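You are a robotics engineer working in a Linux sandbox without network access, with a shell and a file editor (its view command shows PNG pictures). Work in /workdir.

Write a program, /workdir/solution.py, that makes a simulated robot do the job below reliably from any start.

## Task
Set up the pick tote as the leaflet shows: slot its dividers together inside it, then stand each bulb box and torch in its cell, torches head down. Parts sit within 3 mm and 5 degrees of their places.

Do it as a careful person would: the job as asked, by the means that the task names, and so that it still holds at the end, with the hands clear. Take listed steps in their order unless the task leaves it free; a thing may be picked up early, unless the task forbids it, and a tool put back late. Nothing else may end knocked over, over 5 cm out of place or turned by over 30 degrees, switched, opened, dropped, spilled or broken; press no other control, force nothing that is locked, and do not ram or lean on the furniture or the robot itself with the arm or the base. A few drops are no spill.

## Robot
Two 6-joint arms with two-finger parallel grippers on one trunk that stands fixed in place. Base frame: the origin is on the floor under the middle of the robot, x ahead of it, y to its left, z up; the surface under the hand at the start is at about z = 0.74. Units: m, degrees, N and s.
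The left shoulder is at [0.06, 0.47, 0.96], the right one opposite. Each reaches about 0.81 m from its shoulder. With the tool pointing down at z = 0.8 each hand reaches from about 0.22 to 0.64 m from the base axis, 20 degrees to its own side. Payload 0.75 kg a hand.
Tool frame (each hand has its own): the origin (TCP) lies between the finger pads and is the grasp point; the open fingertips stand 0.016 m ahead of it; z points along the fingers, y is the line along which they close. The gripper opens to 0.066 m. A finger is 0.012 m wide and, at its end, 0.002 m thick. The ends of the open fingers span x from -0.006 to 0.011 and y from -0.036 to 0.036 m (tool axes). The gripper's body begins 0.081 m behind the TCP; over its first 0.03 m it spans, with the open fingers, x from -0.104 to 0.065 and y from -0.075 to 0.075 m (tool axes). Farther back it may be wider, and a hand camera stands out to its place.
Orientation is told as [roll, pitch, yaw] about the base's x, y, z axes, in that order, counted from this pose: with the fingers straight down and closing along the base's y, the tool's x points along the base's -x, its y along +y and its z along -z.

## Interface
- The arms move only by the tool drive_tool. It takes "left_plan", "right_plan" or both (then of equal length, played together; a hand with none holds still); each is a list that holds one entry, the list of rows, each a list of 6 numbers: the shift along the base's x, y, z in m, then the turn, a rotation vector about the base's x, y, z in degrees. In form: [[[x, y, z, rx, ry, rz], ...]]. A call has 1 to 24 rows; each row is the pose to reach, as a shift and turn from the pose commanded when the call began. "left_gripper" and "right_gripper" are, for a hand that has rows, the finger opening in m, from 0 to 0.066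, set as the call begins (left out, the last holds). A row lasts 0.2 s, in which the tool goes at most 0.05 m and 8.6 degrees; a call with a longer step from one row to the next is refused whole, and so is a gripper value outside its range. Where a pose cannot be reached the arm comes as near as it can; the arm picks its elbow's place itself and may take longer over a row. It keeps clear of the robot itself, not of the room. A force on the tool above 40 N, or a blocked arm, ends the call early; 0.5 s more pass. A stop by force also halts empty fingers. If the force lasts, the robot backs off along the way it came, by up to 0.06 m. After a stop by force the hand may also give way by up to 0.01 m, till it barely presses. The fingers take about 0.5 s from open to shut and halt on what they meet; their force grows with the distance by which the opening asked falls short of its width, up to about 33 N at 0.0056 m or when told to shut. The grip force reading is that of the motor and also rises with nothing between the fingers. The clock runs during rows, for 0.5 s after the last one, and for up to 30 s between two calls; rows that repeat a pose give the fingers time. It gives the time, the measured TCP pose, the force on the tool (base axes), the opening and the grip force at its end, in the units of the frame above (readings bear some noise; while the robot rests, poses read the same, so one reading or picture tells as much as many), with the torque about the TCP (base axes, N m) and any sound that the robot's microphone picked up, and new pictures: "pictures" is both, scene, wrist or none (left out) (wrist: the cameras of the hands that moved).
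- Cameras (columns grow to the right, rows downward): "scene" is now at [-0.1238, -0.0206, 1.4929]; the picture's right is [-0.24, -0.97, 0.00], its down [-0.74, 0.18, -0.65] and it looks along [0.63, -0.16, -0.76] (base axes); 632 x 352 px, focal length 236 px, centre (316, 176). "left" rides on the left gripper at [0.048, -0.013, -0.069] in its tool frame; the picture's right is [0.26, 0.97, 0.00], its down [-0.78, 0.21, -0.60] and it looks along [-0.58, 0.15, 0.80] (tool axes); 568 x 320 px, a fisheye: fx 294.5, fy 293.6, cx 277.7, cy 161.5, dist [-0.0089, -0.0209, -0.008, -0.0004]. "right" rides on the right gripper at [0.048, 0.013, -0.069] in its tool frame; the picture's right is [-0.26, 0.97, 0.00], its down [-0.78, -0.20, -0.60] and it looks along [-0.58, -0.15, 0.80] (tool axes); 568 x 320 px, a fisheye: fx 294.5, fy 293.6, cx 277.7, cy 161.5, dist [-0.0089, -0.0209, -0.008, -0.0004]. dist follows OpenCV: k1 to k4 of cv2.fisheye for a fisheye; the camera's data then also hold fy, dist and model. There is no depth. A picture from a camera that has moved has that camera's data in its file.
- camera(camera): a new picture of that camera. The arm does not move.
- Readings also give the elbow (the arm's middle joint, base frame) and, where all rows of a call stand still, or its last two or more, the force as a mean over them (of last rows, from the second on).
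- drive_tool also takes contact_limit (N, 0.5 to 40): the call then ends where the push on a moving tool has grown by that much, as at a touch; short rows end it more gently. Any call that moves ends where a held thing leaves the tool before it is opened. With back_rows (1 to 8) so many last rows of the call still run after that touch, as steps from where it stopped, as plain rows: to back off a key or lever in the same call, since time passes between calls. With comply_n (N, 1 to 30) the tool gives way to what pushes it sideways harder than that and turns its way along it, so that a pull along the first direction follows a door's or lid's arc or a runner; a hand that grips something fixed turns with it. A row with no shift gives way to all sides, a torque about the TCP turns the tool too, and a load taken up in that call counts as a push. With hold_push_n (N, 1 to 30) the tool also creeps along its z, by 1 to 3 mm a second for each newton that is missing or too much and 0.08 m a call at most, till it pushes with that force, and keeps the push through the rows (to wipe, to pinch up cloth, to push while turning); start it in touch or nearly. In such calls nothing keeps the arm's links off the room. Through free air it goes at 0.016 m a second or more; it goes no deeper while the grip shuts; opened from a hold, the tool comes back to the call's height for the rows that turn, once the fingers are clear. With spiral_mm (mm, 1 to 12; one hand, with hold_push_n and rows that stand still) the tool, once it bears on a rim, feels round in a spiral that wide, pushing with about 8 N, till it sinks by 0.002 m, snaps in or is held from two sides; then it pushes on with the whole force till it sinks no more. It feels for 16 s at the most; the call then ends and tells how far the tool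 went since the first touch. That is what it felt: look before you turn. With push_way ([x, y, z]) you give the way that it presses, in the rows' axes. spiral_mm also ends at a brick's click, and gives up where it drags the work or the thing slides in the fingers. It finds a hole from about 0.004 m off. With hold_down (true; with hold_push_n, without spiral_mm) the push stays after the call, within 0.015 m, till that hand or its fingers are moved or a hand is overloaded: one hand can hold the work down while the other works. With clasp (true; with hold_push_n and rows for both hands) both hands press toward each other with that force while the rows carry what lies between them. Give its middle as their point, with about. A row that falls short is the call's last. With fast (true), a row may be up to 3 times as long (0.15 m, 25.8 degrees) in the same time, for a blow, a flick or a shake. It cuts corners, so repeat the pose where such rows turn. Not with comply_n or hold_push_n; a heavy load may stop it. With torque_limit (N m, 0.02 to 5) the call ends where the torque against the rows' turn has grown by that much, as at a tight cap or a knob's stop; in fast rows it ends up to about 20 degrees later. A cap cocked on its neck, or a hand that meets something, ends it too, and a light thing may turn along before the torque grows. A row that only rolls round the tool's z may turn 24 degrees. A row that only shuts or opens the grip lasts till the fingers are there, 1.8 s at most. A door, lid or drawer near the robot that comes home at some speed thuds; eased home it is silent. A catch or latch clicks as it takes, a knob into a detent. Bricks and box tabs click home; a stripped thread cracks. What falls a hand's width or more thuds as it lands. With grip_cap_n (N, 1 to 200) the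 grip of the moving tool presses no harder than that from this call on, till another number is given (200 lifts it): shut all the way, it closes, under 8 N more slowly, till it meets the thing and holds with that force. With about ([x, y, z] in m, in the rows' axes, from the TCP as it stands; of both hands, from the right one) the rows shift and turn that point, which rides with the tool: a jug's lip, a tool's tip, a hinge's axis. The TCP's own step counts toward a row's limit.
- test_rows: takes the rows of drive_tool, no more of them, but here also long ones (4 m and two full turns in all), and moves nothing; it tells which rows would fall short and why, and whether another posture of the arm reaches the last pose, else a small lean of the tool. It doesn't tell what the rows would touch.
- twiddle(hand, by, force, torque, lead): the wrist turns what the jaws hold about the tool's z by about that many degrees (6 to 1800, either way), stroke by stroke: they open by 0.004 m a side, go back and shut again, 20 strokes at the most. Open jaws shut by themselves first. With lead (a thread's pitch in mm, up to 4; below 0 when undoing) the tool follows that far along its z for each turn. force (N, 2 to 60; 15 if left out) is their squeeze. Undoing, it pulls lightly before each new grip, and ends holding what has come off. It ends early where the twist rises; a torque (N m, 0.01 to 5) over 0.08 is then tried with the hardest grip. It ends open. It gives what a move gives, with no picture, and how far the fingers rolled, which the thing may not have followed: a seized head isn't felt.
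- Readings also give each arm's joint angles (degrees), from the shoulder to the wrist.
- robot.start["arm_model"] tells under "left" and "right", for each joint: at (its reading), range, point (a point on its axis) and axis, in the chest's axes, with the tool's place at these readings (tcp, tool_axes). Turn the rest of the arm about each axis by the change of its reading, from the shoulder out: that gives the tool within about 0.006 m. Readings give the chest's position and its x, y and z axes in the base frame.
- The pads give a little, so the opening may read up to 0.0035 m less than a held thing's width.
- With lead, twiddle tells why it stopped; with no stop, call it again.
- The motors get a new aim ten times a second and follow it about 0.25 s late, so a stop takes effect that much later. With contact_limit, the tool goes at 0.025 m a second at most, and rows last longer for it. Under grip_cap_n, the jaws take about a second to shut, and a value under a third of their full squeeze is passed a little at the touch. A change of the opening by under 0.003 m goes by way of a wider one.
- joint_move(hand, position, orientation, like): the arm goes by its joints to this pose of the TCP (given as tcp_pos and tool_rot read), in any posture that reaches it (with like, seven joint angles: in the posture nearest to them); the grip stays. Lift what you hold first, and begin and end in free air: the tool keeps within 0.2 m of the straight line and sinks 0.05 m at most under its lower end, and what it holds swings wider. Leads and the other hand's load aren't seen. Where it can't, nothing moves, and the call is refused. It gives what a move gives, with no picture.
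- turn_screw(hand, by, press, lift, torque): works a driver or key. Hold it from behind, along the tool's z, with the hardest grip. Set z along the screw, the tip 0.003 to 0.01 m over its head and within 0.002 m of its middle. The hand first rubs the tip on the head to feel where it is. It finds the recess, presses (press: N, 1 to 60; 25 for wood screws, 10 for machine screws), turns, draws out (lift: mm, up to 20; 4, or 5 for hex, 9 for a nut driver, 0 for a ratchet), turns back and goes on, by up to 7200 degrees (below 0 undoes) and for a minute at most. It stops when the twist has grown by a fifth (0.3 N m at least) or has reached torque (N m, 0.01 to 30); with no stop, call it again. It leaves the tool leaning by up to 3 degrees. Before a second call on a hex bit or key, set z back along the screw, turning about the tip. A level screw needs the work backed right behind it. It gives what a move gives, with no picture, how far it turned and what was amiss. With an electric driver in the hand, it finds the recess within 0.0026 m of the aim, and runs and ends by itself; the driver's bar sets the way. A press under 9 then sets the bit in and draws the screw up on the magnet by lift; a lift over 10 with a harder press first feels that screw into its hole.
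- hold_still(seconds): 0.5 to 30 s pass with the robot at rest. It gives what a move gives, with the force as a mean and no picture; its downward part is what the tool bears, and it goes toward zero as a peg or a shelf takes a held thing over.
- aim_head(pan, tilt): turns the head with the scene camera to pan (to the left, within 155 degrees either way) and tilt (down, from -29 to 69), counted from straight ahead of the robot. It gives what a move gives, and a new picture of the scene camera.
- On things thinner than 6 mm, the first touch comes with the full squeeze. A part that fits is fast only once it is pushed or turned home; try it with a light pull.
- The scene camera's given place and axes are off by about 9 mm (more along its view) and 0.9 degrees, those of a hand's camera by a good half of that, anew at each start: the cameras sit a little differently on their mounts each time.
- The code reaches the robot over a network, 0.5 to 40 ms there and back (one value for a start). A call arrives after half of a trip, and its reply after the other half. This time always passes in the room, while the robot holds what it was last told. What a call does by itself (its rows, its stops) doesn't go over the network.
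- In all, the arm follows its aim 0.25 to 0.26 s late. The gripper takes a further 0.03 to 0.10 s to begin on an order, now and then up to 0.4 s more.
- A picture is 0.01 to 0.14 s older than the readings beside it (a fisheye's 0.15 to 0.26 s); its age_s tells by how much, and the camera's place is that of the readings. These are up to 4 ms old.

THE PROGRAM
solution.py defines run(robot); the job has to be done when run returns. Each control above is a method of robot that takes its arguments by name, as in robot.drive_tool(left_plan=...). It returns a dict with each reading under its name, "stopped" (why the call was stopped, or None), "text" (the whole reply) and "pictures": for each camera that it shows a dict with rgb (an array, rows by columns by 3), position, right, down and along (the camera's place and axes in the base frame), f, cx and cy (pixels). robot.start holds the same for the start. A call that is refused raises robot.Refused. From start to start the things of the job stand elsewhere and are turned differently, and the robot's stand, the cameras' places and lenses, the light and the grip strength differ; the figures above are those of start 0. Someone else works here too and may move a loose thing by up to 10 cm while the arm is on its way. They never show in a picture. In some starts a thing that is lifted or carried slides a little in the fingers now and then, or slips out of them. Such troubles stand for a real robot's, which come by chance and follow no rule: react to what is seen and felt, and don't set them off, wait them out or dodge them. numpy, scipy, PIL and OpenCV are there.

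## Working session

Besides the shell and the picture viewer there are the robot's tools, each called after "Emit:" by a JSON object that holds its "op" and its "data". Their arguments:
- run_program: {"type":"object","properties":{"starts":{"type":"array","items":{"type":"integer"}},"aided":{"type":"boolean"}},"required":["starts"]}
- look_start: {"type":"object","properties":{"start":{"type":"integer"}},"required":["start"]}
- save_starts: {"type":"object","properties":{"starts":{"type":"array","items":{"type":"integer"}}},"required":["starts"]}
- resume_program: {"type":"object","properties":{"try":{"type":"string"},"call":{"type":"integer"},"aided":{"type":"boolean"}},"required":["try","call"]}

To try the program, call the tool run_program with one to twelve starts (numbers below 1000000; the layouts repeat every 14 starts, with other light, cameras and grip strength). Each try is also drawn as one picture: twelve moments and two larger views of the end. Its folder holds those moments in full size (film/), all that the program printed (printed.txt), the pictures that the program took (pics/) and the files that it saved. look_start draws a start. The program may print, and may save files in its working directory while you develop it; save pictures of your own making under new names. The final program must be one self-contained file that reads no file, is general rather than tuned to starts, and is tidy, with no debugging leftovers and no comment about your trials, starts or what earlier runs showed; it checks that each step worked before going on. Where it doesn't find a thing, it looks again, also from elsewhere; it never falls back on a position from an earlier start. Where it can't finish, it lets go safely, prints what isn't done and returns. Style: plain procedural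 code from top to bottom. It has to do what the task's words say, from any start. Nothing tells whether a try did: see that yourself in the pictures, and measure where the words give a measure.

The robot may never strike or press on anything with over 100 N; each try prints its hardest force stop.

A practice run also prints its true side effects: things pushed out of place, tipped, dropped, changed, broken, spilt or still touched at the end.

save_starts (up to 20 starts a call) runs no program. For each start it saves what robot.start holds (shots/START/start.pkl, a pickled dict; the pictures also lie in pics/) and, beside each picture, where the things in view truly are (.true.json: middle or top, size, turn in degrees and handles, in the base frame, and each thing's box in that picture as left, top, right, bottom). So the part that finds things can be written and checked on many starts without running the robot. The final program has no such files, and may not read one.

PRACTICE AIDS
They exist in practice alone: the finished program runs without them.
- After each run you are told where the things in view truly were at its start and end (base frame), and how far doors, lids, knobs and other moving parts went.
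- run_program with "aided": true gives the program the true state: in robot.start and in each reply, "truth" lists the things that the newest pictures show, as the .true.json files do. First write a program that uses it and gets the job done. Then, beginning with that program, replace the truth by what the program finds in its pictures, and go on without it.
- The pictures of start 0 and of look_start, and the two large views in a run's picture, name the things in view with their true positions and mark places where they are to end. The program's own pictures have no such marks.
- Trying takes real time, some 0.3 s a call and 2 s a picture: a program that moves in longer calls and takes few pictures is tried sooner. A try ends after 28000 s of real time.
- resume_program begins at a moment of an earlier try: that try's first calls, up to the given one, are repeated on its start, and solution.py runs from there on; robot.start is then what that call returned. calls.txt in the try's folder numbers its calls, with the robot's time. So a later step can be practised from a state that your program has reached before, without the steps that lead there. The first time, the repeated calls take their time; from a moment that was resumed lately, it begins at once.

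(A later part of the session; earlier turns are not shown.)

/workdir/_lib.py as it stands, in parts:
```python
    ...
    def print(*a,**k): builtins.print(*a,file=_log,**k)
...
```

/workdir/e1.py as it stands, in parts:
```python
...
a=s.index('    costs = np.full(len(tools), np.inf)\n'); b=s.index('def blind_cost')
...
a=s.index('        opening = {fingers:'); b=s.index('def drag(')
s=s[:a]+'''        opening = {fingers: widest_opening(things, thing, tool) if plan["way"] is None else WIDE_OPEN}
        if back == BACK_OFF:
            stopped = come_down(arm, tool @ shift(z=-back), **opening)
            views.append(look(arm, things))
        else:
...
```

Emit:
{"op": "run_program", "data": {"starts": [84,85,86,87,88,89,90,91,92,93,94,95], "aided": false}}

```text
start 84: the program ran to its end; ended at 1080 s after 660 calls; force stops 0; side effects: none; picture: runs/022_start84/film.png
truly, at the start (base frame, m): long divider middle [0.343, -0.08, 0.774], turned -90.0 degrees; short divider middle [0.383, 0.125, 0.774], turned -90.0 degrees; short divider middle [0.458, 0.125, 0.774], turned -90.0 degrees; short divider middle [0.533, 0.125, 0.774], turned -90.0 degrees; candle bulb box middle [0.379, -0.261, 0.796], turned 159.0 degrees; candle bulb box middle [0.32, 0.166, 0.796], turned -107.0 degrees; oven bulb box middle [0.385, 0.263, 0.796], turned -165.0 degrees; fridge bulb box middle [0.618, -0.317, 0.792], turned -123.0 degrees; red pocket torch middle [0.491, -0.394, 0.805], turned 166.0 degrees; green pocket torch middle [0.455, -0.326, 0.805], turned -179.0 degrees; green pocket torch middle [0.397, -0.579, 0.757], turned 155.0 degrees; red pocket torch middle [0.569, -0.191, 0.805], turned -176.0 degrees; pick tote middle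 [0.465, -0.08, 0.777], turned -90.0 degrees; tote kit board middle [0.443, -0.08, 0.751], turned -90.0 degrees
truly, at the end (base frame, m): long divider middle [0.468, -0.08, 0.778], turned -90.0 degrees; short divider middle [0.468, -0.137, 0.778], turned -180.0 degrees; short divider middle [0.468, -0.08, 0.778], turned 0.0 degrees; short divider middle [0.468, -0.023, 0.778], turned 0.0 degrees; candle bulb box middle [0.496, -0.052, 0.8], turned -89.0 degrees; candle bulb box middle [0.497, 0.004, 0.8], turned -89.0 degrees; oven bulb box middle [0.496, -0.109, 0.8], turned 91.0 degrees; fridge bulb box middle [0.498, -0.165, 0.8], turned -90.0 degrees; red pocket torch middle [0.439, -0.165, 0.809], turned 97.0 degrees; green pocket torch middle [0.439, -0.108, 0.809], turned -103.0 degrees; green pocket torch middle [0.44, -0.052, 0.809], turned -5.0 degrees; red pocket torch middle [0.441, 0.006, 0.809], turned 161.0 degrees; shipping label middle [0.543, 0.465, 0.815], turned -90.0 degrees; label feeder middle [0.569, 0.465, 0.777], turned -90.0 degrees
The purple bulb box: it is off the middle of its place.
The tote is set up.

start 85: the program ran to its end; ended at 997 s after 601 calls; force stops 0; side effects: none; picture: runs/022_start85/film.png
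truly, at the start (base frame, m): long divider middle [0.293, -0.08, 0.774], turned -90.0 degrees; short divider middle [0.333, 0.125, 0.774], turned -90.0 degrees; short divider middle [0.408, 0.125, 0.774], turned -90.0 degrees; short divider middle [0.483, 0.125, 0.774], turned -90.0 degrees; candle bulb box middle [0.375, -0.336, 0.796], turned 129.0 degrees; candle bulb box middle [0.323, 0.26, 0.796], turned 6.0 degrees; oven bulb box middle [0.483, 0.302, 0.796], turned 69.0 degrees; fridge bulb box middle [0.42, -0.424, 0.796], turned -48.0 degrees; red pocket torch middle [0.345, -0.451, 0.805], turned 38.0 degrees; green pocket torch middle [0.497, -0.312, 0.805], turned -85.0 degrees; green pocket torch middle [0.608, -0.13, 0.772], turned -101.0 degrees; red pocket torch middle [0.523, -0.463, 0.805], turned -147.0 degrees; pick tote middle [0.415, -0.08, 0.777], turned -90.0 degrees; tote kit board middle [0.393, -0.08, 0.751], turned -90.0 degrees
truly, at the end (base frame, m): long divider middle [0.418, -0.08, 0.778], turned -90.0 degrees; short divider middle [0.419, -0.137, 0.778], turned -180.0 degrees; short divider middle [0.419, -0.081, 0.778], turned 180.0 degrees; short divider middle [0.419, -0.024, 0.778], turned 0.0 degrees; candle bulb box middle [0.448, -0.052, 0.8], turned -90.0 degrees; candle bulb box middle [0.447, 0.003, 0.8], turned -91.0 degrees; oven bulb box middle [0.447, -0.109, 0.8], turned -90.0 degrees; fridge bulb box middle [0.447, -0.167, 0.8], turned -90.0 degrees; red pocket torch middle [0.39, 0.003, 0.809], turned -29.0 degrees; green pocket torch middle [0.39, -0.11, 0.809], turned -175.0 degrees; green pocket torch middle [0.391, -0.053, 0.809], turned -165.0 degrees; red pocket torch middle [0.391, -0.167, 0.809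], turned 144.0 degrees; shipping label middle [0.493, 0.465, 0.815], turned -90.0 degrees; label feeder middle [0.519, 0.465, 0.777], turned -90.0 degrees
The blue bulb box: it is off the middle of its place.
The tote is set up.

start 86: the program ran to its end; ended at 1158 s after 669 calls; force stops 0; side effects: none; picture: runs/022_start86/film.png
truly, at the start (base frame, m): long divider middle [0.343, 0.02, 0.774], turned -90.0 degrees; short divider middle [0.383, 0.225, 0.774], turned -90.0 degrees; short divider middle [0.458, 0.225, 0.774], turned -90.0 degrees; short divider middle [0.533, 0.225, 0.774], turned -90.0 degrees; candle bulb box middle [0.464, -0.467, 0.761], turned 98.0 degrees; candle bulb box middle [0.466, 0.491, 0.761], turned -50.0 degrees; oven bulb box middle [0.324, 0.314, 0.796], turned 2.0 degrees; fridge bulb box middle [0.453, -0.284, 0.796], turned 155.0 degrees; red pocket torch middle [0.303, -0.279, 0.805], turned 180.0 degrees; green pocket torch middle [0.383, -0.292, 0.805], turned -21.0 degrees; green pocket torch middle [0.617, -0.266, 0.796], turned 102.0 degrees; red pocket torch middle [0.626, -0.123, 0.796], turned 93.0 degrees; pick tote middle [0.465, 0.02, 0.777], turned -90.0 degrees; tote kit board middle [0.443, 0.02, 0.751], turned -90.0 degrees
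truly, at the end (base frame, m): long divider middle [0.468, 0.02, 0.778], turned -90.0 degrees; short divider middle [0.468, 0.077, 0.778], turned 0.0 degrees; short divider middle [0.468, 0.02, 0.778], turned 0.0 degrees; short divider middle [0.468, -0.037, 0.778], turned 0.0 degrees; candle bulb box middle [0.497, 0.105, 0.8], turned -180.0 degrees; candle bulb box middle [0.497, 0.048, 0.8], turned 0.0 degrees; oven bulb box middle [0.496, -0.009, 0.8], turned 180.0 degrees; fridge bulb box middle [0.496, -0.065, 0.8], turned -1.0 degrees; red pocket torch middle [0.439, -0.066, 0.809], turned -82.0 degrees; green pocket torch middle [0.439, -0.008, 0.809], turned 16.0 degrees; green pocket torch middle [0.44, 0.049, 0.809], turned 84.0 degrees; red pocket torch middle [0.441, 0.105, 0.809], turned 107.0 degrees; shipping label middle [0.543, 0.565, 0.815], turned -90.0 degrees
The blue bulb box: it is off the middle of its place.
The green torch: it is off the middle of its place.
The tote is set up.

start 87: the program ran to its end; ended at 1135 s after 678 calls; force stops 0; side effects: none; picture: runs/022_start87/film.png
truly, at the start (base frame, m): long divider middle [0.343, -0.03, 0.774], turned -90.0 degrees; short divider middle [0.383, 0.175, 0.774], turned -90.0 degrees; short divider middle [0.458, 0.175, 0.774], turned -90.0 degrees; short divider middle [0.533, 0.175, 0.774], turned -90.0 degrees; candle bulb box middle [0.49, -0.247, 0.796], turned -95.0 degrees; candle bulb box middle [0.63, 0.101, 0.787], turned 147.0 degrees; oven bulb box middle [0.507, 0.331, 0.796], turned 50.0 degrees; fridge bulb box middle [0.635, -0.13, 0.767], turned 85.0 degrees; red pocket torch middle [0.38, -0.304, 0.805], turned -121.0 degrees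; green pocket torch middle [0.697, -0.33, 0.757], turned 83.0 degrees; green pocket torch middle [0.404, -0.396, 0.805], turned -59.0 degrees; red pocket torch middle [0.476, -0.524, 0.757], turned -178.0 degrees; pick tote middle [0.465, -0.03, 0.777], turned -90.0 degrees; tote kit board middle [0.443, -0.03, 0.751], turned -90.0 degrees
truly, at the end (base frame, m): long divider middle [0.466, -0.029, 0.778], turned -90.0 degrees; short divider middle [0.466, -0.029, 0.778], turned 0.0 degrees; short divider middle [0.466, 0.028, 0.778], turned 0.0 degrees; short divider middle [0.467, -0.086, 0.778], turned -180.0 degrees; candle bulb box middle [0.494, 0.001, 0.8], turned -89.0 degrees; candle bulb box middle [0.495, 0.056, 0.8], turned 90.0 degrees; oven bulb box middle [0.494, -0.057, 0.8], turned -91.0 degrees; fridge bulb box middle [0.495, -0.115, 0.8], turned -179.0 degrees; red pocket torch middle [0.439, -0.114, 0.809], turned 140.0 degrees; green pocket torch middle [0.438, 0.0, 0.809], turned 171.0 degrees; green pocket torch middle [0.439, -0.057, 0.809], turned -107.0 degrees; red pocket torch middle [0.437, 0.056, 0.809], turned -73.0 degrees; shipping label middle [0.543, 0.515, 0.815], turned -90.0 degrees; label feeder middle [0.569, 0.515, 0.777], turned -90.0 degrees
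The tote is set up.

start 88: the program ran to its end; ended at 1078 s after 616 calls; force stops 0; side effects: none; picture: runs/022_start88/film.png
truly, at the start (base frame, m): long divider middle [0.343, -0.03, 0.774], turned -90.0 degrees; short divider middle [0.383, 0.175, 0.774], turned -90.0 degrees; short divider middle [0.458, 0.175, 0.774], turned -90.0 degrees; short divider middle [0.533, 0.175, 0.774], turned -90.0 degrees; candle bulb box middle [0.538, -0.381, 0.796], turned -173.0 degrees; candle bulb box middle [0.396, 0.291, 0.796], turned -23.0 degrees; oven bulb box middle [0.635, 0.069, 0.761], turned 136.0 degrees; fridge bulb box middle [0.556, -0.311, 0.796], turned 76.0 degrees; red pocket torch middle [0.634, -0.156, 0.796], turned 178.0 degrees; green pocket torch middle [0.58, -0.035, 0.805], turned 75.0 degrees; green pocket torch middle [0.434, -0.49, 0.796], turned -85.0 degrees; red pocket torch middle [0.469, -0.355, 0.805], turned 16.0 degrees; pick tote middle [0.465, -0.03, 0.777], turned -90.0 degrees; tote kit board middle [0.443, -0.03, 0.751], turned -90.0 degrees
truly, at the end (base frame, m): long divider middle [0.468, -0.029, 0.778], turned -90.0 degrees; short divider middle [0.468, 0.027, 0.778], turned 0.0 degrees; short divider middle [0.468, -0.086, 0.778], turned -180.0 degrees; short divider middle [0.468, -0.03, 0.778], turned 0.0 degrees; candle bulb box middle [0.496, 0.0, 0.8], turned -180.0 degrees; candle bulb box middle [0.496, 0.056, 0.8], turned 0.0 degrees; oven bulb box middle [0.495, -0.058, 0.8], turned -90.0 degrees; fridge bulb box middle [0.497, -0.114, 0.8], turned 90.0 degrees; red pocket torch middle [0.44, 0.055, 0.809], turned 148.0 degrees; green pocket torch middle [0.44, -0.002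, 0.809], turned 63.0 degrees; green pocket torch middle [0.44, -0.058, 0.809], turned -151.0 degrees; red pocket torch middle [0.44, -0.115, 0.809], turned -102.0 degrees; shipping label middle [0.543, 0.515, 0.815], turned -90.0 degrees; label feeder middle [0.569, 0.515, 0.777], turned -90.0 degrees
The tote is set up.

start 89: the program ran to its end; ended at 1168 s after 691 calls; force stops 0; side effects: none; picture: runs/022_start89/film.png
truly, at the start (base frame, m): long divider middle [0.293, -0.13, 0.774], turned -90.0 degrees; short divider middle [0.333, 0.075, 0.774], turned -90.0 degrees; short divider middle [0.408, 0.075, 0.774], turned -90.0 degrees; short divider middle [0.483, 0.075, 0.774], turned -90.0 degrees; candle bulb box middle [0.456, -0.308, 0.796], turned -179.0 degrees; candle bulb box middle [0.432, 0.195, 0.796], turned 35.0 degrees; oven bulb box middle [0.587, 0.198, 0.787], turned 105.0 degrees; fridge bulb box middle [0.358, -0.602, 0.761], turned -116.0 degrees; red pocket torch middle [0.298, -0.382, 0.805], turned -48.0 degrees; green pocket torch middle [0.536, -0.188, 0.805], turned 81.0 degrees; green pocket torch middle [0.4, -0.473, 0.805], turned -171.0 degrees; red pocket torch middle [0.282, -0.634, 0.758], turned -179.0 degrees; pick tote middle [0.415, -0.13, 0.777], turned -90.0 degrees; tote kit board middle [0.393, -0.13, 0.751], turned -90.0 degrees; tote leaflet middle [0.723, -0.177, 0.873], turned -104.0 degrees; shipping label middle [0.493, 0.415, 0.815], turned -90.0 degrees
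truly, at the end (base frame, m): long divider middle [0.418, -0.13, 0.778], turned -90.0 degrees; short divider middle [0.418, -0.073, 0.778], turned 180.0 degrees; short divider middle [0.418, -0.131, 0.778], turned 180.0 degrees; short divider middle [0.418, -0.187, 0.778], turned 180.0 degrees; candle bulb box middle [0.447, -0.102, 0.8], turned 180.0 degrees; candle bulb box middle [0.448, -0.046, 0.8], turned 89.0 degrees; oven bulb box middle [0.446, -0.159, 0.8], turned 0.0 degrees; fridge bulb box middle [0.447, -0.215, 0.8], turned 180.0 degrees; red pocket torch middle [0.389, -0.215, 0.809], turned -125.0 degrees; green pocket torch middle [0.39, -0.159, 0.809], turned 177.0 degrees; green pocket torch middle [0.39, -0.102, 0.809], turned 126.0 degrees; red pocket torch middle [0.39, -0.045, 0.809], turned -172.0 degrees; shipping label middle [0.493, 0.415, 0.815], turned -90.0 degrees; label feeder middle [0.519, 0.415, 0.777], turned -90.0 degrees
The purple bulb box: it slipped out.
The purple bulb box: it is off the middle of its place.
The red torch: it slipped out.
The tote is set up.

start 90: the program ran to its end; ended at 1154 s after 683 calls; force stops 0; side effects: none; picture: runs/022_start90/film.png
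truly, at the start (base frame, m): long divider middle [0.343, -0.18, 0.774], turned -90.0 degrees; short divider middle [0.383, 0.025, 0.774], turned -90.0 degrees; short divider middle [0.458, 0.025, 0.774], turned -90.0 degrees; short divider middle [0.533, 0.025, 0.774], turned -90.0 degrees; candle bulb box middle [0.311, -0.358, 0.796], turned 59.0 degrees; candle bulb box middle [0.648, 0.054, 0.761], turned 117.0 degrees; oven bulb box middle [0.39, 0.176, 0.796], turned -67.0 degrees; fridge bulb box middle [0.43, -0.63, 0.787], turned -27.0 degrees; red pocket torch middle [0.51, -0.555, 0.805], turned -112.0 degrees; green pocket torch middle [0.575, -0.262, 0.805], turned -11.0 degrees; green pocket torch middle [0.531, -0.465, 0.805], turned 136.0 degrees; red pocket torch middle [0.693, -0.522, 0.757], turned 80.0 degrees; pick tote middle [0.466, -0.18, 0.777], turned -90.0 degrees; tote kit board middle [0.443, -0.18, 0.751], turned -90.0 degrees; shipping label middle [0.543, 0.365, 0.815], turned -90.0 degrees
truly, at the end (base frame, m): long divider middle [0.466, -0.18, 0.778], turned -90.0 degrees; short divider middle [0.466, -0.123, 0.778], turned -180.0 degrees; short divider middle [0.467, -0.238, 0.778], turned -180.0 degrees; short divider middle [0.467, -0.18, 0.778], turned 180.0 degrees; candle bulb box middle [0.495, -0.152, 0.8], turned 90.0 degrees; candle bulb box middle [0.495, -0.096, 0.8], turned 90.0 degrees; oven bulb box middle [0.495, -0.208, 0.8], turned -89.0 degrees; fridge bulb box middle [0.494, -0.267, 0.8], turned 0.0 degrees; red pocket torch middle [0.439, -0.266, 0.809], turned -113.0 degrees; green pocket torch middle [0.439, -0.21, 0.809], turned 101.0 degrees; green pocket torch middle [0.439, -0.151, 0.809],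 turned -176.0 degrees; red pocket torch middle [0.437, -0.095, 0.809], turned 153.0 degrees; shipping label middle [0.543, 0.365, 0.815], turned -90.0 degrees
The tote is set up.

start 91: the program ran to its end; ended at 1322 s after 777 calls; force stops 0; side effects: none; picture: runs/022_start91/film.png
truly, at the start (base frame, m): long divider middle [0.293, -0.13, 0.774], turned -90.0 degrees; short divider middle [0.333, 0.075, 0.774], turned -90.0 degrees; short divider middle [0.408, 0.075, 0.774], turned -90.0 degrees; short divider middle [0.483, 0.075, 0.774], turned -90.0 degrees; candle bulb box middle [0.59, -0.178, 0.761], turned -97.0 degrees; candle bulb box middle [0.303, 0.24, 0.796], turned -101.0 degrees; oven bulb box middle [0.395, 0.356, 0.761], turned -16.0 degrees; fridge bulb box middle [0.293, -0.427, 0.796], turned -23.0 degrees; red pocket torch middle [0.509, -0.624, 0.757], turned -5.0 degrees; green pocket torch middle [0.604, -0.127, 0.772], turned -77.0 degrees; green pocket torch middle [0.326, -0.343, 0.805], turned 69.0 degrees; red pocket torch middle [0.589, -0.468, 0.796], turned -37.0 degrees; pick tote middle [0.416, -0.13, 0.777], turned -90.0 degrees; tote kit board middle [0.393, -0.13, 0.751], turned -90.0 degrees; shipping label middle [0.493, 0.415, 0.815], turned -90.0 degrees; label feeder middle [0.519, 0.415, 0.777], turned -90.0 degrees
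truly, at the end (base frame, m): long divider middle [0.418, -0.13, 0.778], turned -90.0 degrees; short divider middle [0.417, -0.073, 0.778], turned -180.0 degrees; short divider middle [0.418, -0.13, 0.778], turned -180.0 degrees; short divider middle [0.418, -0.187, 0.778], turned 0.0 degrees; candle bulb box middle [0.445, -0.102, 0.8], turned -89.0 degrees; candle bulb box middle [0.445, -0.045, 0.8], turned 90.0 degrees; oven bulb box middle [0.447, -0.157, 0.8], turned -89.0 degrees; fridge bulb box middle [0.445, -0.216, 0.8], turned -90.0 degrees; red pocket torch middle [0.39, -0.216, 0.809], turned 86.0 degrees; green pocket torch middle [0.39, -0.158, 0.809], turned -127.0 degrees; green pocket torch middle [0.389, -0.101, 0.809], turned 144.0 degrees; red pocket torch middle [0.389, -0.045, 0.809], turned -86.0 degrees; shipping label middle [0.493, 0.415, 0.815], turned -90.0 degrees; label feeder middle [0.519, 0.415, 0.777], turned -90.0 degrees
The tote is set up.

start 92: the program ran to its end; ended at 1159 s after 689 calls; force stops 0; side effects: none; picture: runs/022_start92/film.png
truly, at the start (base frame, m): long divider middle [0.343, -0.03, 0.774], turned -90.0 degrees; short divider middle [0.383, 0.175, 0.774], turned -90.0 degrees; short divider middle [0.458, 0.175, 0.774], turned -90.0 degrees; short divider middle [0.533, 0.175, 0.774], turned -90.0 degrees; candle bulb box middle [0.337, -0.36, 0.796], turned -5.0 degrees; candle bulb box middle [0.617, 0.333, 0.792], turned 32.0 degrees; oven bulb box middle [0.522, 0.339, 0.796], turned -167.0 degrees; fridge bulb box middle [0.432, -0.197, 0.796], turned 17.0 degrees; red pocket torch middle [0.579, -0.11, 0.805], turned -56.0 degrees; green pocket torch middle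 [0.617, -0.205, 0.796], turned -36.0 degrees; green pocket torch middle [0.528, -0.215, 0.805], turned 14.0 degrees; red pocket torch middle [0.689, -0.395, 0.757], turned 96.0 degrees; pick tote middle [0.466, -0.03, 0.777], turned -90.0 degrees; tote kit board middle [0.443, -0.03, 0.751], turned -90.0 degrees
truly, at the end (base frame, m): long divider middle [0.468, -0.031, 0.778], turned -90.0 degrees; short divider middle [0.469, -0.031, 0.778], turned 0.0 degrees; short divider middle [0.469, 0.025, 0.778], turned 0.0 degrees; short divider middle [0.468, -0.088, 0.778], turned -180.0 degrees; candle bulb box middle [0.496, -0.002, 0.8], turned 1.0 degrees; candle bulb box middle [0.496, 0.054, 0.8], turned -91.0 degrees; oven bulb box middle [0.497, -0.06, 0.8], turned 89.0 degrees; fridge bulb box middle [0.497, -0.116, 0.8], turned 0.0 degrees; red pocket torch middle [0.44, -0.117, 0.809], turned -74.0 degrees; green pocket torch middle [0.439, -0.003, 0.809], turned -22.0 degrees; green pocket torch middle [0.441, -0.061, 0.809], turned 151.0 degrees; red pocket torch middle [0.44, 0.054, 0.809], turned 27.0 degrees; shipping label middle [0.543, 0.515, 0.815], turned -90.0 degrees; label feeder middle [0.569, 0.515, 0.777], turned -90.0 degrees
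The blue bulb box: it slipped out.
The green torch: it is off the middle of its place.
The tote is set up.

start 93: the program ran to its end; ended at 1315 s after 825 calls; force stops 0; side effects: none; picture: runs/022_start93/film.png
truly, at the start (base frame, m): long divider middle [0.293, -0.13, 0.774], turned -90.0 degrees; short divider middle [0.333, 0.075, 0.774], turned -90.0 degrees; short divider middle [0.408, 0.075, 0.774], turned -90.0 degrees; short divider middle [0.483, 0.075, 0.774], turned -90.0 degrees; candle bulb box middle [0.6, -0.555, 0.761], turned 145.0 degrees; candle bulb box middle [0.29, 0.142, 0.796], turned -74.0 degrees; oven bulb box middle [0.384, 0.187, 0.796], turned 178.0 degrees; fridge bulb box middle [0.627, -0.444, 0.761], turned -15.0 degrees; red pocket torch middle [0.401, -0.357, 0.805], turned 91.0 degrees; green pocket torch middle [0.566, -0.192, 0.796], turned 39.0 degrees; green pocket torch middle [0.277, -0.474, 0.805], turned -130.0 degrees; red pocket torch middle [0.576, -0.352, 0.796], turned -66.0 degrees; pick tote middle [0.416, -0.13, 0.777], turned -90.0 degrees; tote kit board middle [0.393, -0.13, 0.751], turned -90.0 degrees; shipping label middle [0.493, 0.415, 0.815], turned -90.0 degrees; label feeder middle [0.519, 0.415, 0.777], turned -90.0 degrees
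truly, at the end (base frame, m): long divider middle [0.421, -0.132, 0.778], turned -92.0 degrees; short divider middle [0.423, -0.075, 0.778], turned 178.0 degrees; short divider middle [0.421, -0.132, 0.778], turned 178.0 degrees; short divider middle [0.419, -0.189, 0.778], turned 178.0 degrees; candle bulb box middle [0.452, -0.104, 0.8], turned 178.0 degrees; candle bulb box middle [0.452, -0.047, 0.8], turned -91.0 degrees; oven bulb box middle [0.449, -0.162, 0.8], turned 178.0 degrees; fridge bulb box middle [0.448, -0.218, 0.8], turned 179.0 degrees; red pocket torch middle [0.395, -0.045, 0.809], turned 7.0 degrees; green pocket torch middle [0.394, -0.103, 0.809], turned 139.0 degrees; green pocket torch middle [0.392, -0.161, 0.809], turned -122.0 degrees; red pocket torch middle [0.391, -0.218, 0.809], turned -82.0 degrees; shipping label middle [0.493, 0.415, 0.815], turned -90.0 degrees; label feeder middle [0.519, 0.415, 0.777], turned -90.0 degrees
The short divider: it doesn't go in.
The tote is set up.

start 94: the program ran to its end; ended at 1048 s after 610 calls; force stops 0; side effects: none; picture: runs/022_start94/film.png
truly, at the start (base frame, m): long divider middle [0.343, 0.02, 0.774], turned -90.0 degrees; short divider middle [0.383, 0.225, 0.774], turned -90.0 degrees; short divider middle [0.458, 0.225, 0.774], turned -90.0 degrees; short divider middle [0.533, 0.225, 0.774], turned -90.0 degrees; candle bulb box middle [0.575, 0.096, 0.796], turned 60.0 degrees; candle bulb box middle [0.308, 0.182, 0.796], turned -4.0 degrees; oven bulb box middle [0.324, 0.31, 0.796], turned 150.0 degrees; fridge bulb box middle [0.422, -0.149, 0.796], turned 177.0 degrees; red pocket torch middle [0.353, -0.239, 0.805], turned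 -30.0 degrees; green pocket torch middle [0.626, -0.079, 0.796], turned -88.0 degrees; green pocket torch middle [0.69, -0.347, 0.757], turned 85.0 degrees; red pocket torch middle [0.497, -0.169, 0.805], turned 8.0 degrees; pick tote middle [0.465, 0.02, 0.777], turned -90.0 degrees; tote kit board middle [0.443, 0.02, 0.751], turned -90.0 degrees
truly, at the end (base frame, m): long divider middle [0.468, 0.021, 0.778], turned -90.0 degrees; short divider middle [0.468, 0.078, 0.778], turned 0.0 degrees; short divider middle [0.468, 0.021, 0.778], turned 0.0 degrees; short divider middle [0.468, -0.037, 0.778], turned 0.0 degrees; candle bulb box middle [0.496, 0.05, 0.8], turned 0.0 degrees; candle bulb box middle [0.496, 0.106, 0.8], turned 0.0 degrees; oven bulb box middle [0.497, -0.009, 0.8], turned 180.0 degrees; fridge bulb box middle [0.496, -0.065, 0.8], turned 180.0 degrees; red pocket torch middle [0.441, 0.107, 0.809], turned 32.0 degrees; green pocket torch middle [0.439, 0.049, 0.809], turned -49.0 degrees; green pocket torch middle [0.439, -0.006, 0.809], turned 135.0 degrees; red pocket torch middle [0.439, -0.065, 0.809], turned -100.0 degrees; shipping label middle [0.543, 0.565, 0.815], turned -90.0 degrees
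The green torch: it is off the middle of its place.
The tote is set up.

start 95: the program ran to its end; ended at 1146 s after 686 calls; force stops 0; side effects: none; picture: runs/022_start95/film.png
truly, at the start (base frame, m): long divider middle [0.293, -0.03, 0.774], turned -90.0 degrees; short divider middle [0.333, 0.175, 0.774], turned -90.0 degrees; short divider middle [0.408, 0.175, 0.774], turned -90.0 degrees; short divider middle [0.483, 0.175, 0.774], turned -90.0 degrees; candle bulb box middle [0.423, -0.388, 0.796], turned -94.0 degrees; candle bulb box middle [0.531, 0.133, 0.796], turned -50.0 degrees; oven bulb box middle [0.586, 0.049, 0.784], turned -1.0 degrees; fridge bulb box middle [0.593, -0.085, 0.79], turned -68.0 degrees; red pocket torch middle [0.413, -0.247, 0.805], turned 165.0 degrees; green pocket torch middle [0.489, -0.407, 0.805], turned 160.0 degrees; green pocket torch middle [0.58, -0.211, 0.796], turned 20.0 degrees; red pocket torch middle [0.298, -0.406, 0.805], turned -66.0 degrees; pick tote middle [0.415, -0.03, 0.777], turned -90.0 degrees; tote kit board middle [0.393, -0.03, 0.751], turned -90.0 degrees; tote leaflet middle [0.708, 0.101, 0.873], turned -92.0 degrees; blue tape gun middle [0.582, -0.566, 0.769], turned 2.0 degrees
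truly, at the end (base frame, m): long divider middle [0.41, -0.042, 0.778], turned 88.0 degrees; short divider middle [0.408, -0.098, 0.778], turned -2.0 degrees; short divider middle [0.41, -0.042, 0.778], turned -2.0 degrees; short divider middle [0.412, 0.015, 0.778], turned -2.0 degrees; candle bulb box middle [0.439, -0.015, 0.8], turned -92.0 degrees; candle bulb box middle [0.441, 0.042, 0.8], turned -91.0 degrees; oven bulb box middle [0.437, -0.072, 0.8], turned -92.0 degrees; fridge bulb box middle [0.436, -0.128, 0.8], turned -92.0 degrees; red pocket torch middle [0.385, 0.044, 0.809], turned -95.0 degrees; green pocket torch middle [0.38, -0.068, 0.809], turned -16.0 degrees; green pocket torch middle [0.382, -0.013, 0.809], turned 56.0 degrees; red pocket torch middle [0.379, -0.126, 0.809], turned -138.0 degrees; shipping label middle [0.493, 0.515, 0.815], turned -90.0 degrees; label feeder middle [0.519, 0.515, 0.777], turned -90.0 degrees
The short divider: it is off the middle of its place.
The short divider: the tote was moved.
The orange bulb box: the way to it is blocked.
The tote is set up.
```

```bash
cd /workdir; cp solution.py solution_022.py; rm -rf m_022; cp -r m m_022; ls runs/022_start95 runs/022_start95/film | head -40; ls runs/022_start95/pics | wc -l; cat t40.py; head -5 runs/022_start95/calls.txt
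```

```text
runs/022_start95:
calls.txt
film
film.png
pics
printed.txt
solution.py

runs/022_start95/film:
00_0s.png
01_54s.png
02_97s.png
03_173s.png
04_259s.png
05_375s.png
06_489s.png
07_659s.png
08_784s.png
09_904s.png
10_1018s.png
11_1146s.png
360
from dev import *
import re
# t40.py rundirs : placements: estimate vs truth (relative to the long divider)
def load(d,n): return pickle.load(open('%s/st/%03d.pkl'%(d,n),'rb'))
def rel(tr,colour,near):
    ld=[t for t in tr if t['name']=='pick tote'] ; it=[t for t in tr if NAMES.get(t['name'],(0,0))[1]==colour]
    if not ld or not it: return None
    F=shift(*ld[0]['centre'][:2])@spin('z',ld[0]['yaw']+90)@shift(0.0028); P=[carried(inverse(F),np.array([t['centre']]))[0] for t in it]
    k=np.argmin([length(p[:2]-near[:2]) for p in P]); return P[k],it[k]
alls=[]
for d in sys.argv[1:]:
    n=0
    for l in open(d+'/dbg.txt'):
        if l.startswith('  look'): n=int(l.split()[1])
        if l.startswith('PLAN'): plan=l.split(); tilt=l.split('tilt')[1].split()[0]; down=[]
        if l.startswith('    down'): down.append(np.array(re.findall(r'-?\d+\.\d*',l),float))
        if l.startswith('DONE None True') and plan[2]!='divider':
            s=load(d,n); T=s['things']; F=T[2]['pose']; 
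            tool=s['arm']['fix']@arm_poses(s['arm']['hand'],s['arm']['joints'],s['arm']['calibration'])[2]; at=(tool@shift(z=BACK_OFF))[:3,3]
            th=min([t for t in T if t['colour']==plan[1] and t['kind'] in ITEMS],key=lambda t:length(t['pose'][:2,3]-at[:2]))
            g=carried(inverse(F),th['pose'][None,:3,3])[0]; r=rel(s['view']['truth'],plan[1],g)
            if r is None: continue
            e=(r[0]-g)[:2]*1e3; m=float(l.split()[-1]); alls.append((length(e),m,th['kind']=='box'))
            if m>0.6 or length(e)>1.9 or os.environ.get('V'): print(d[5:],n,plan[1],s['arm']['hand'],'tilt %d'%(180-lean(tool)),'true',e.round(1),'%.1f'%length(e),r[1]['yaw'] if th['kind']=='box' else '',r[1]['tilt'],'est %.1f'%(3*m),'down',[x[:2] for x in down][-2:],down[-1][2:])
a=np.array(alls); print(len(a),'true rms',np.sqrt((a[:,0]**2).mean()),'est rms',3*np.sqrt((a[:,1]**2).mean()))
1 1.4 s joint_move
2 3.1 s joint_move
3 4.2 s aim_head
4 9.8 s drive_tool
5 10.8 s hold_still
```

View /workdir/runs/022_start95/film.png

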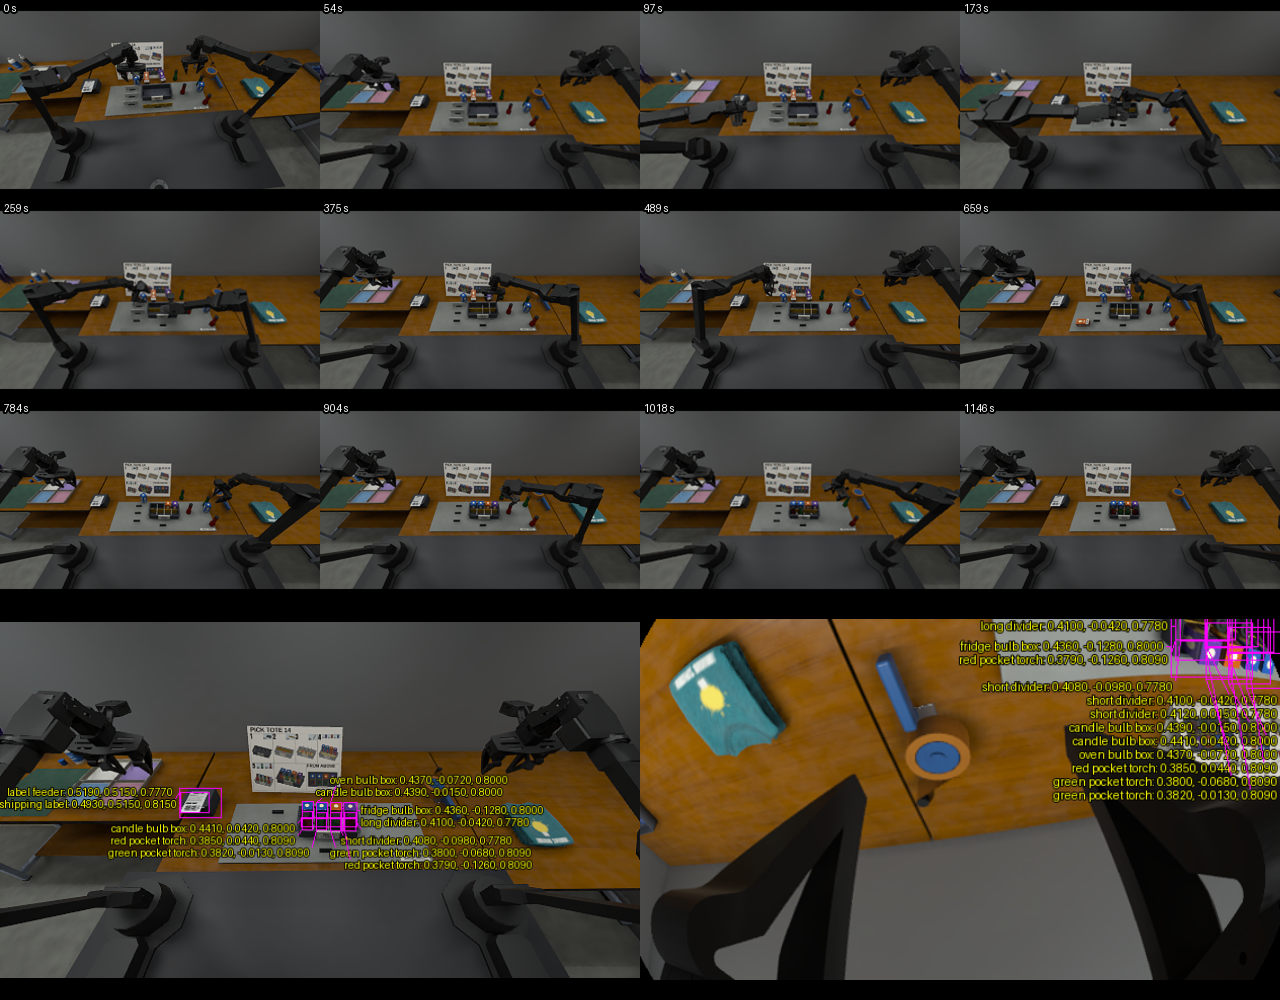

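```bash
cd /workdir && cat > ends.py <<'E'
# ends.py FILE : each line = start, tote start x y, then 12 x (x y z yaw) in the order of the reply
import sys,numpy as np
P=.057
for l in open(sys.argv[1]):
    v=np.array(l.split(),float); s,t0,a=int(v[0]),v[1:3],v[3:].reshape(12,4)
    sh=a[1:4][np.argsort(a[1:4,1])]; yaw=np.mean([(y+45)%90-45 for y in a[:4,3]]); c,sn=np.cos(np.radians(yaw)),np.sin(np.radians(yaw))
    o=(a[0,:2]+sh[:,:2].mean(0))/2; loc=(a[:,:2]-o)@np.array([[c,-sn],[sn,c]])
    G=[[(0,0)]]+[[(0,k*P) for k in(-1,0,1)]]*3+[[(P/2,1.5*P),(P/2,.5*P)]]*2+[[(P/2,-.5*P)],[(P/2,-1.5*P)]]
    red,green=[(-P/2,1.5*P),(-P/2,-1.5*P)],[(-P/2,.5*P),(-P/2,-.5*P)]; G+=[red,green,green,red]
    e=np.array([min(np.hypot(*(p-g)) for g in gs) for p,gs in zip(loc,G)])*1e3
    dz=np.abs(a[:,2]-np.repeat([.778,.8,.809],4)).max()*1e3; dy=np.abs((a[:8,3]-yaw+45)%90-45).max()
    print(s,'worst mm: div %.1f box %.1f torch %.1f | dz %.0f | turn %.1f | tote moved %.0f mm %.1f deg'%(e[:4].max(),e[4:8].max(),e[8:].max(),dz,dy,1e3*np.hypot(*(o-t0-[.003,0])),yaw))
E
cat > e022.txt <<'E'
84 .465 -.08 .468 -.08 .778 -90 .468 -.137 .778 -180 .468 -.08 .778 0 .468 -.023 .778 0 .496 -.052 .8 -89 .497 .004 .8 -89 .496 -.109 .8 91 .498 -.165 .8 -90 .439 -.165 .809 0 .439 -.108 .809 0 .44 -.052 .809 0 .441 .006 .809 0
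85 .415 -.08 .418 -.08 .778 -90 .419 -.137 .778 -180 .419 -.081 .778 180 .419 -.024 .778 0 .448 -.052 .8 -90 .447 .003 .8 -91 .447 -.109 .8 -90 .447 -.167 .8 -90 .39 .003 .809 0 .39 -.11 .809 0 .391 -.053 .809 0 .391 -.167 .809 0
86 .465 .02 .468 .02 .778 -90 .468 .077 .778 0 .468 .02 .778 0 .468 -.037 .778 0 .497 .105 .8 -180 .497 .048 .8 0 .496 -.009 .8 180 .496 -.065 .8 -1 .439 -.066 .809 0 .439 -.008 .809 0 .44 .049 .809 0 .441 .105 .809 0
87 .465 -.03 .466 -.029 .778 -90 .466 -.029 .778 0 .466 .028 .778 0 .467 -.086 .778 -180 .494 .001 .8 -89 .495 .056 .8 90 .494 -.057 .8 -91 .495 -.115 .8 -179 .439 -.114 .809 0 .438 0 .809 0 .439 -.057 .809 0 .437 .056 .809 0
88 .465 -.03 .468 -.029 .778 -90 .468 .027 .778 0 .468 -.086 .778 -180 .468 -.03 .778 0 .496 0 .8 -180 .496 .056 .8 0 .495 -.058 .8 -90 .497 -.114 .8 90 .44 .055 .809 0 .44 -.002 .809 0 .44 -.058 .809 0 .44 -.115 .809 0
89 .415 -.13 .418 -.13 .778 -90 .418 -.073 .778 180 .418 -.131 .778 180 .418 -.187 .778 180 .447 -.102 .8 180 .448 -.046 .8 89 .446 -.159 .8 0 .447 -.215 .8 180 .389 -.215 .809 0 .39 -.159 .809 0 .39 -.102 .809 0 .39 -.045 .809 0
90 .465 -.18 .466 -.18 .778 -90 .466 -.123 .778 -180 .467 -.238 .778 -180 .467 -.18 .778 180 .495 -.152 .8 90 .495 -.096 .8 90 .495 -.208 .8 -89 .494 -.267 .8 0 .439 -.266 .809 0 .439 -.21 .809 0 .439 -.151 .809 0 .437 -.095 .809 0
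91 .415 -.13 .418 -.13 .778 -90 .417 -.073 .778 -180 .418 -.13 .778 -180 .418 -.187 .778 0 .445 -.102 .8 -89 .445 -.045 .8 90 .447 -.157 .8 -89 .445 -.216 .8 -90 .39 -.216 .809 0 .39 -.158 .809 0 .389 -.101 .809 0 .389 -.045 .809 0
92 .465 -.03 .468 -.031 .778 -90 .469 -.031 .778 0 .469 .025 .778 0 .468 -.088 .778 -180 .496 -.002 .8 1 .496 .054 .8 -91 .497 -.06 .8 89 .497 -.116 .8 0 .44 -.117 .809 0 .439 -.003 .809 0 .441 -.061 .809 0 .44 .054 .809 0
93 .415 -.13 .421 -.132 .778 -92 .423 -.075 .778 178 .421 -.132 .778 178 .419 -.189 .778 178 .452 -.104 .8 178 .452 -.047 .8 -91 .449 -.162 .8 178 .448 -.218 .8 179 .395 -.045 .809 0 .394 -.103 .809 0 .392 -.161 .809 0 .391 -.218 .809 0
94 .465 .02 .468 .021 .778 -90 .468 .078 .778 0 .468 .021 .778 0 .468 -.037 .778 0 .496 .05 .8 0 .496 .106 .8 0 .497 -.009 .8 180 .496 -.065 .8 180 .441 .107 .809 0 .439 .049 .809 0 .439 -.006 .809 0 .439 -.065 .809 0
95 .415 -.03 .41 -.042 .778 88 .408 -.098 .778 -2 .41 -.042 .778 -2 .412 .015 .778 -2 .439 -.015 .8 -92 .441 .042 .8 -91 .437 -.072 .8 -92 .436 -.128 .8 -92 .385 .044 .809 0 .38 -.068 .809 0 .382 -.013 .809 0 .379 -.126 .809 0
E
python3 ends.py e022.txt; cat mont.py; ls runs/022_start95/pics | head -8; ls runs/022_start95/pics/*.png | sed 's/.*\///; s/.png//' | tr '\n' ' ' | cut -c1-1500
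```

```text
84 worst mm: div 0.0 box 1.6 torch 1.6 | dz 0 | turn 1.0 | tote moved 0 mm 0.0 deg
85 worst mm: div 0.8 box 2.2 torch 2.2 | dz 0 | turn 1.0 | tote moved 1 mm 0.0 deg
86 worst mm: div 0.0 box 0.7 torch 1.6 | dz 0 | turn 1.0 | tote moved 0 mm 0.0 deg
87 worst mm: div 0.8 box 1.6 torch 1.4 | dz 0 | turn 1.0 | tote moved 2 mm 0.0 deg
88 worst mm: div 0.7 box 1.5 torch 1.3 | dz 0 | turn 0.0 | tote moved 1 mm 0.0 deg
89 worst mm: div 0.8 box 2.0 torch 0.8 | dz 0 | turn 1.0 | tote moved 0 mm 0.0 deg
90 worst mm: div 1.1 box 1.6 torch 1.8 | dz 0 | turn 1.0 | tote moved 2 mm 0.0 deg
91 worst mm: div 0.8 box 1.6 torch 0.8 | dz 0 | turn 1.0 | tote moved 0 mm 0.0 deg
92 worst mm: div 1.1 box 1.1 torch 1.8 | dz 0 | turn 1.0 | tote moved 1 mm 0.0 deg
93 worst mm: div 0.0 box 1.6 torch 2.1 | dz 0 | turn 1.0 | tote moved 4 mm -2.0 deg
94 worst mm: div 0.8 box 1.4 torch 1.7 | dz 0 | turn 0.0 | tote moved 1 mm 0.0 deg
95 worst mm: div 0.8 box 0.8 torch 1.4 | dz 0 | turn 1.0 | tote moved 14 mm -2.0 deg
import sys,cv2,numpy as np,os
def mont(files,out,cols=2,scale=1.6,rot=False,gamma=1.0):
    ims=[]
    for f in files:
        im=cv2.imread(f)
        if rot: im=im[::-1,::-1]
        if gamma!=1: im=(255*(im/255.)**gamma).astype(np.uint8)
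        im=cv2.resize(im,None,fx=scale,fy=scale,interpolation=cv2.INTER_CUBIC)
        cv2.putText(im,os.path.basename(f)[:-4],(5,18),0,0.6,(0,255,255),1)
        ims.append(im)
    h=max(i.shape[0] for i in ims);w=max(i.shape[1] for i in ims)
    ims=[cv2.copyMakeBorder(i,0,h-i.shape[0],0,w-i.shape[1],0) for i in ims]
    while len(ims)%cols: ims.append(np.zeros_like(ims[0]))
    cv2.imwrite(out,np.vstack([np.hstack(ims[i:i+cols]) for i in range(0,len(ims),cols)]))
if __name__=='__main__':
    import argparse,glob
    a=argparse.ArgumentParser();a.add_argument('d');a.add_argument('n',nargs='+');a.add_argument('-o',default='view/a.png');a.add_argument('-c',type=int,default=2);a.add_argument('-s',type=float,default=1.5);a.add_argument('-r',action='store_true');a.add_argument('-g',type=float,default=1.0)
    a=a.parse_args()
    fs=[]
    for n in a.n: fs+=sorted(glob.glob(f'{a.d}/{n}*.png'))
    mont(fs,a.o,a.c,a.s,a.r,a.g)
000_left.json
000_left.png
000_right.json
000_right.png
000_scene.json
000_scene.png
003_scene.json
003_scene.png
000_left 000_right 000_scene 003_scene 007_right 011_right 016_right 020_right 025_right 028_right 033_right 039_left 042_left 047_left 051_left 056_left 061_left 065_left 070_right 071_scene 074_right 083_right 089_left 091_right 097_left 099_right 106_left 108_right 111_left 114_right 119_right 127_right 128_scene 131_right 142_right 147_left 149_right 155_left 157_right 172_left 174_right 177_left 179_right 185_right 192_left 193_scene 196_left 207_left 214_right 216_left 220_right 222_left 227_right 229_left 237_right 239_left 242_right 244_left 250_left 258_right 259_scene 262_right 270_right 276_left 278_right 282_scene 287_left 289_right 298_left 300_right 303_left 305_right 313_left 315_right 319_left 321_right 326_right 334_left 335_scene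 338_left 345_left 352_right 354_left 358_right 360_left 370_right 372_left 376_right 378_left 383_left 389_left 390_scene 393_left 398_left 399_scene 402_left 411_left 415_left 418_left 422_left 425_left 430_left 436_right 437_scene 440_right 448_right 451_right 455_right 458_right 461_right 467_right 473_left 474_scene 477_left 484_left 488_left 491_left 494_left 498_left 505_left 510_right 511_scene 514_right 521_right 524_right 527_right 530_right 533_right 541_right 546_left 547_scene 550_left 557_left 560_left 563_left 566_left 569_left 572_left 575_left 581_left 586_right 587_scene 590_right 597_right 601_right 604_right 607_right 610_right 614_right 619_right 625_right 626_scene 629_right 636_right 639_right 642_right 645_rig
```

```bash
cd /workdir && python3 mont.py runs/022_start95/pics 237 239 242 244 250 258 262 270 276 278 -c 3 -s 0.9 -r -g 0.7 && sed -n 236,282p runs/022_start95/calls.txt | tr '\n' ';'
```

```text
236 392.0 s hold_still;237 392.0 s camera;238 394.1 s drive_tool;239 397.4 s drive_tool;240 400.3 s drive_tool;241 401.3 s hold_still;242 401.3 s camera;243 402.6 s hold_still;244 402.6 s camera;245 406.3 s drive_tool;246 409.2 s drive_tool;247 414.0 s drive_tool;248 414.0 s camera;249 419.0 s drive_tool;250 423.7 s drive_tool;251 428.9 s drive_tool;252 429.9 s hold_still;253 429.9 s camera;254 431.1 s hold_still;255 431.1 s camera;256 434.3 s drive_tool;257 435.4 s drive_tool;258 436.5 s drive_tool;259 437.6 s drive_tool;260 438.7 s drive_tool;261 439.9 s drive_tool;262 440.9 s hold_still;263 440.9 s camera;264 442.0 s hold_still;265 442.0 s camera;266 443.5 s drive_tool;267 444.5 s hold_still;268 444.5 s camera;269 445.6 s hold_still;270 445.6 s camera;271 447.2 s drive_tool;272 448.7 s drive_tool;273 449.8 s drive_tool;274 451.4 s drive_tool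;275 452.9 s drive_tool;276 454.4 s drive_tool;277 455.4 s hold_still;278 455.4 s camera;279 456.6 s hold_still;280 456.6 s camera;281 459.9 s drive_tool;282 460.9 s hold_still;
```

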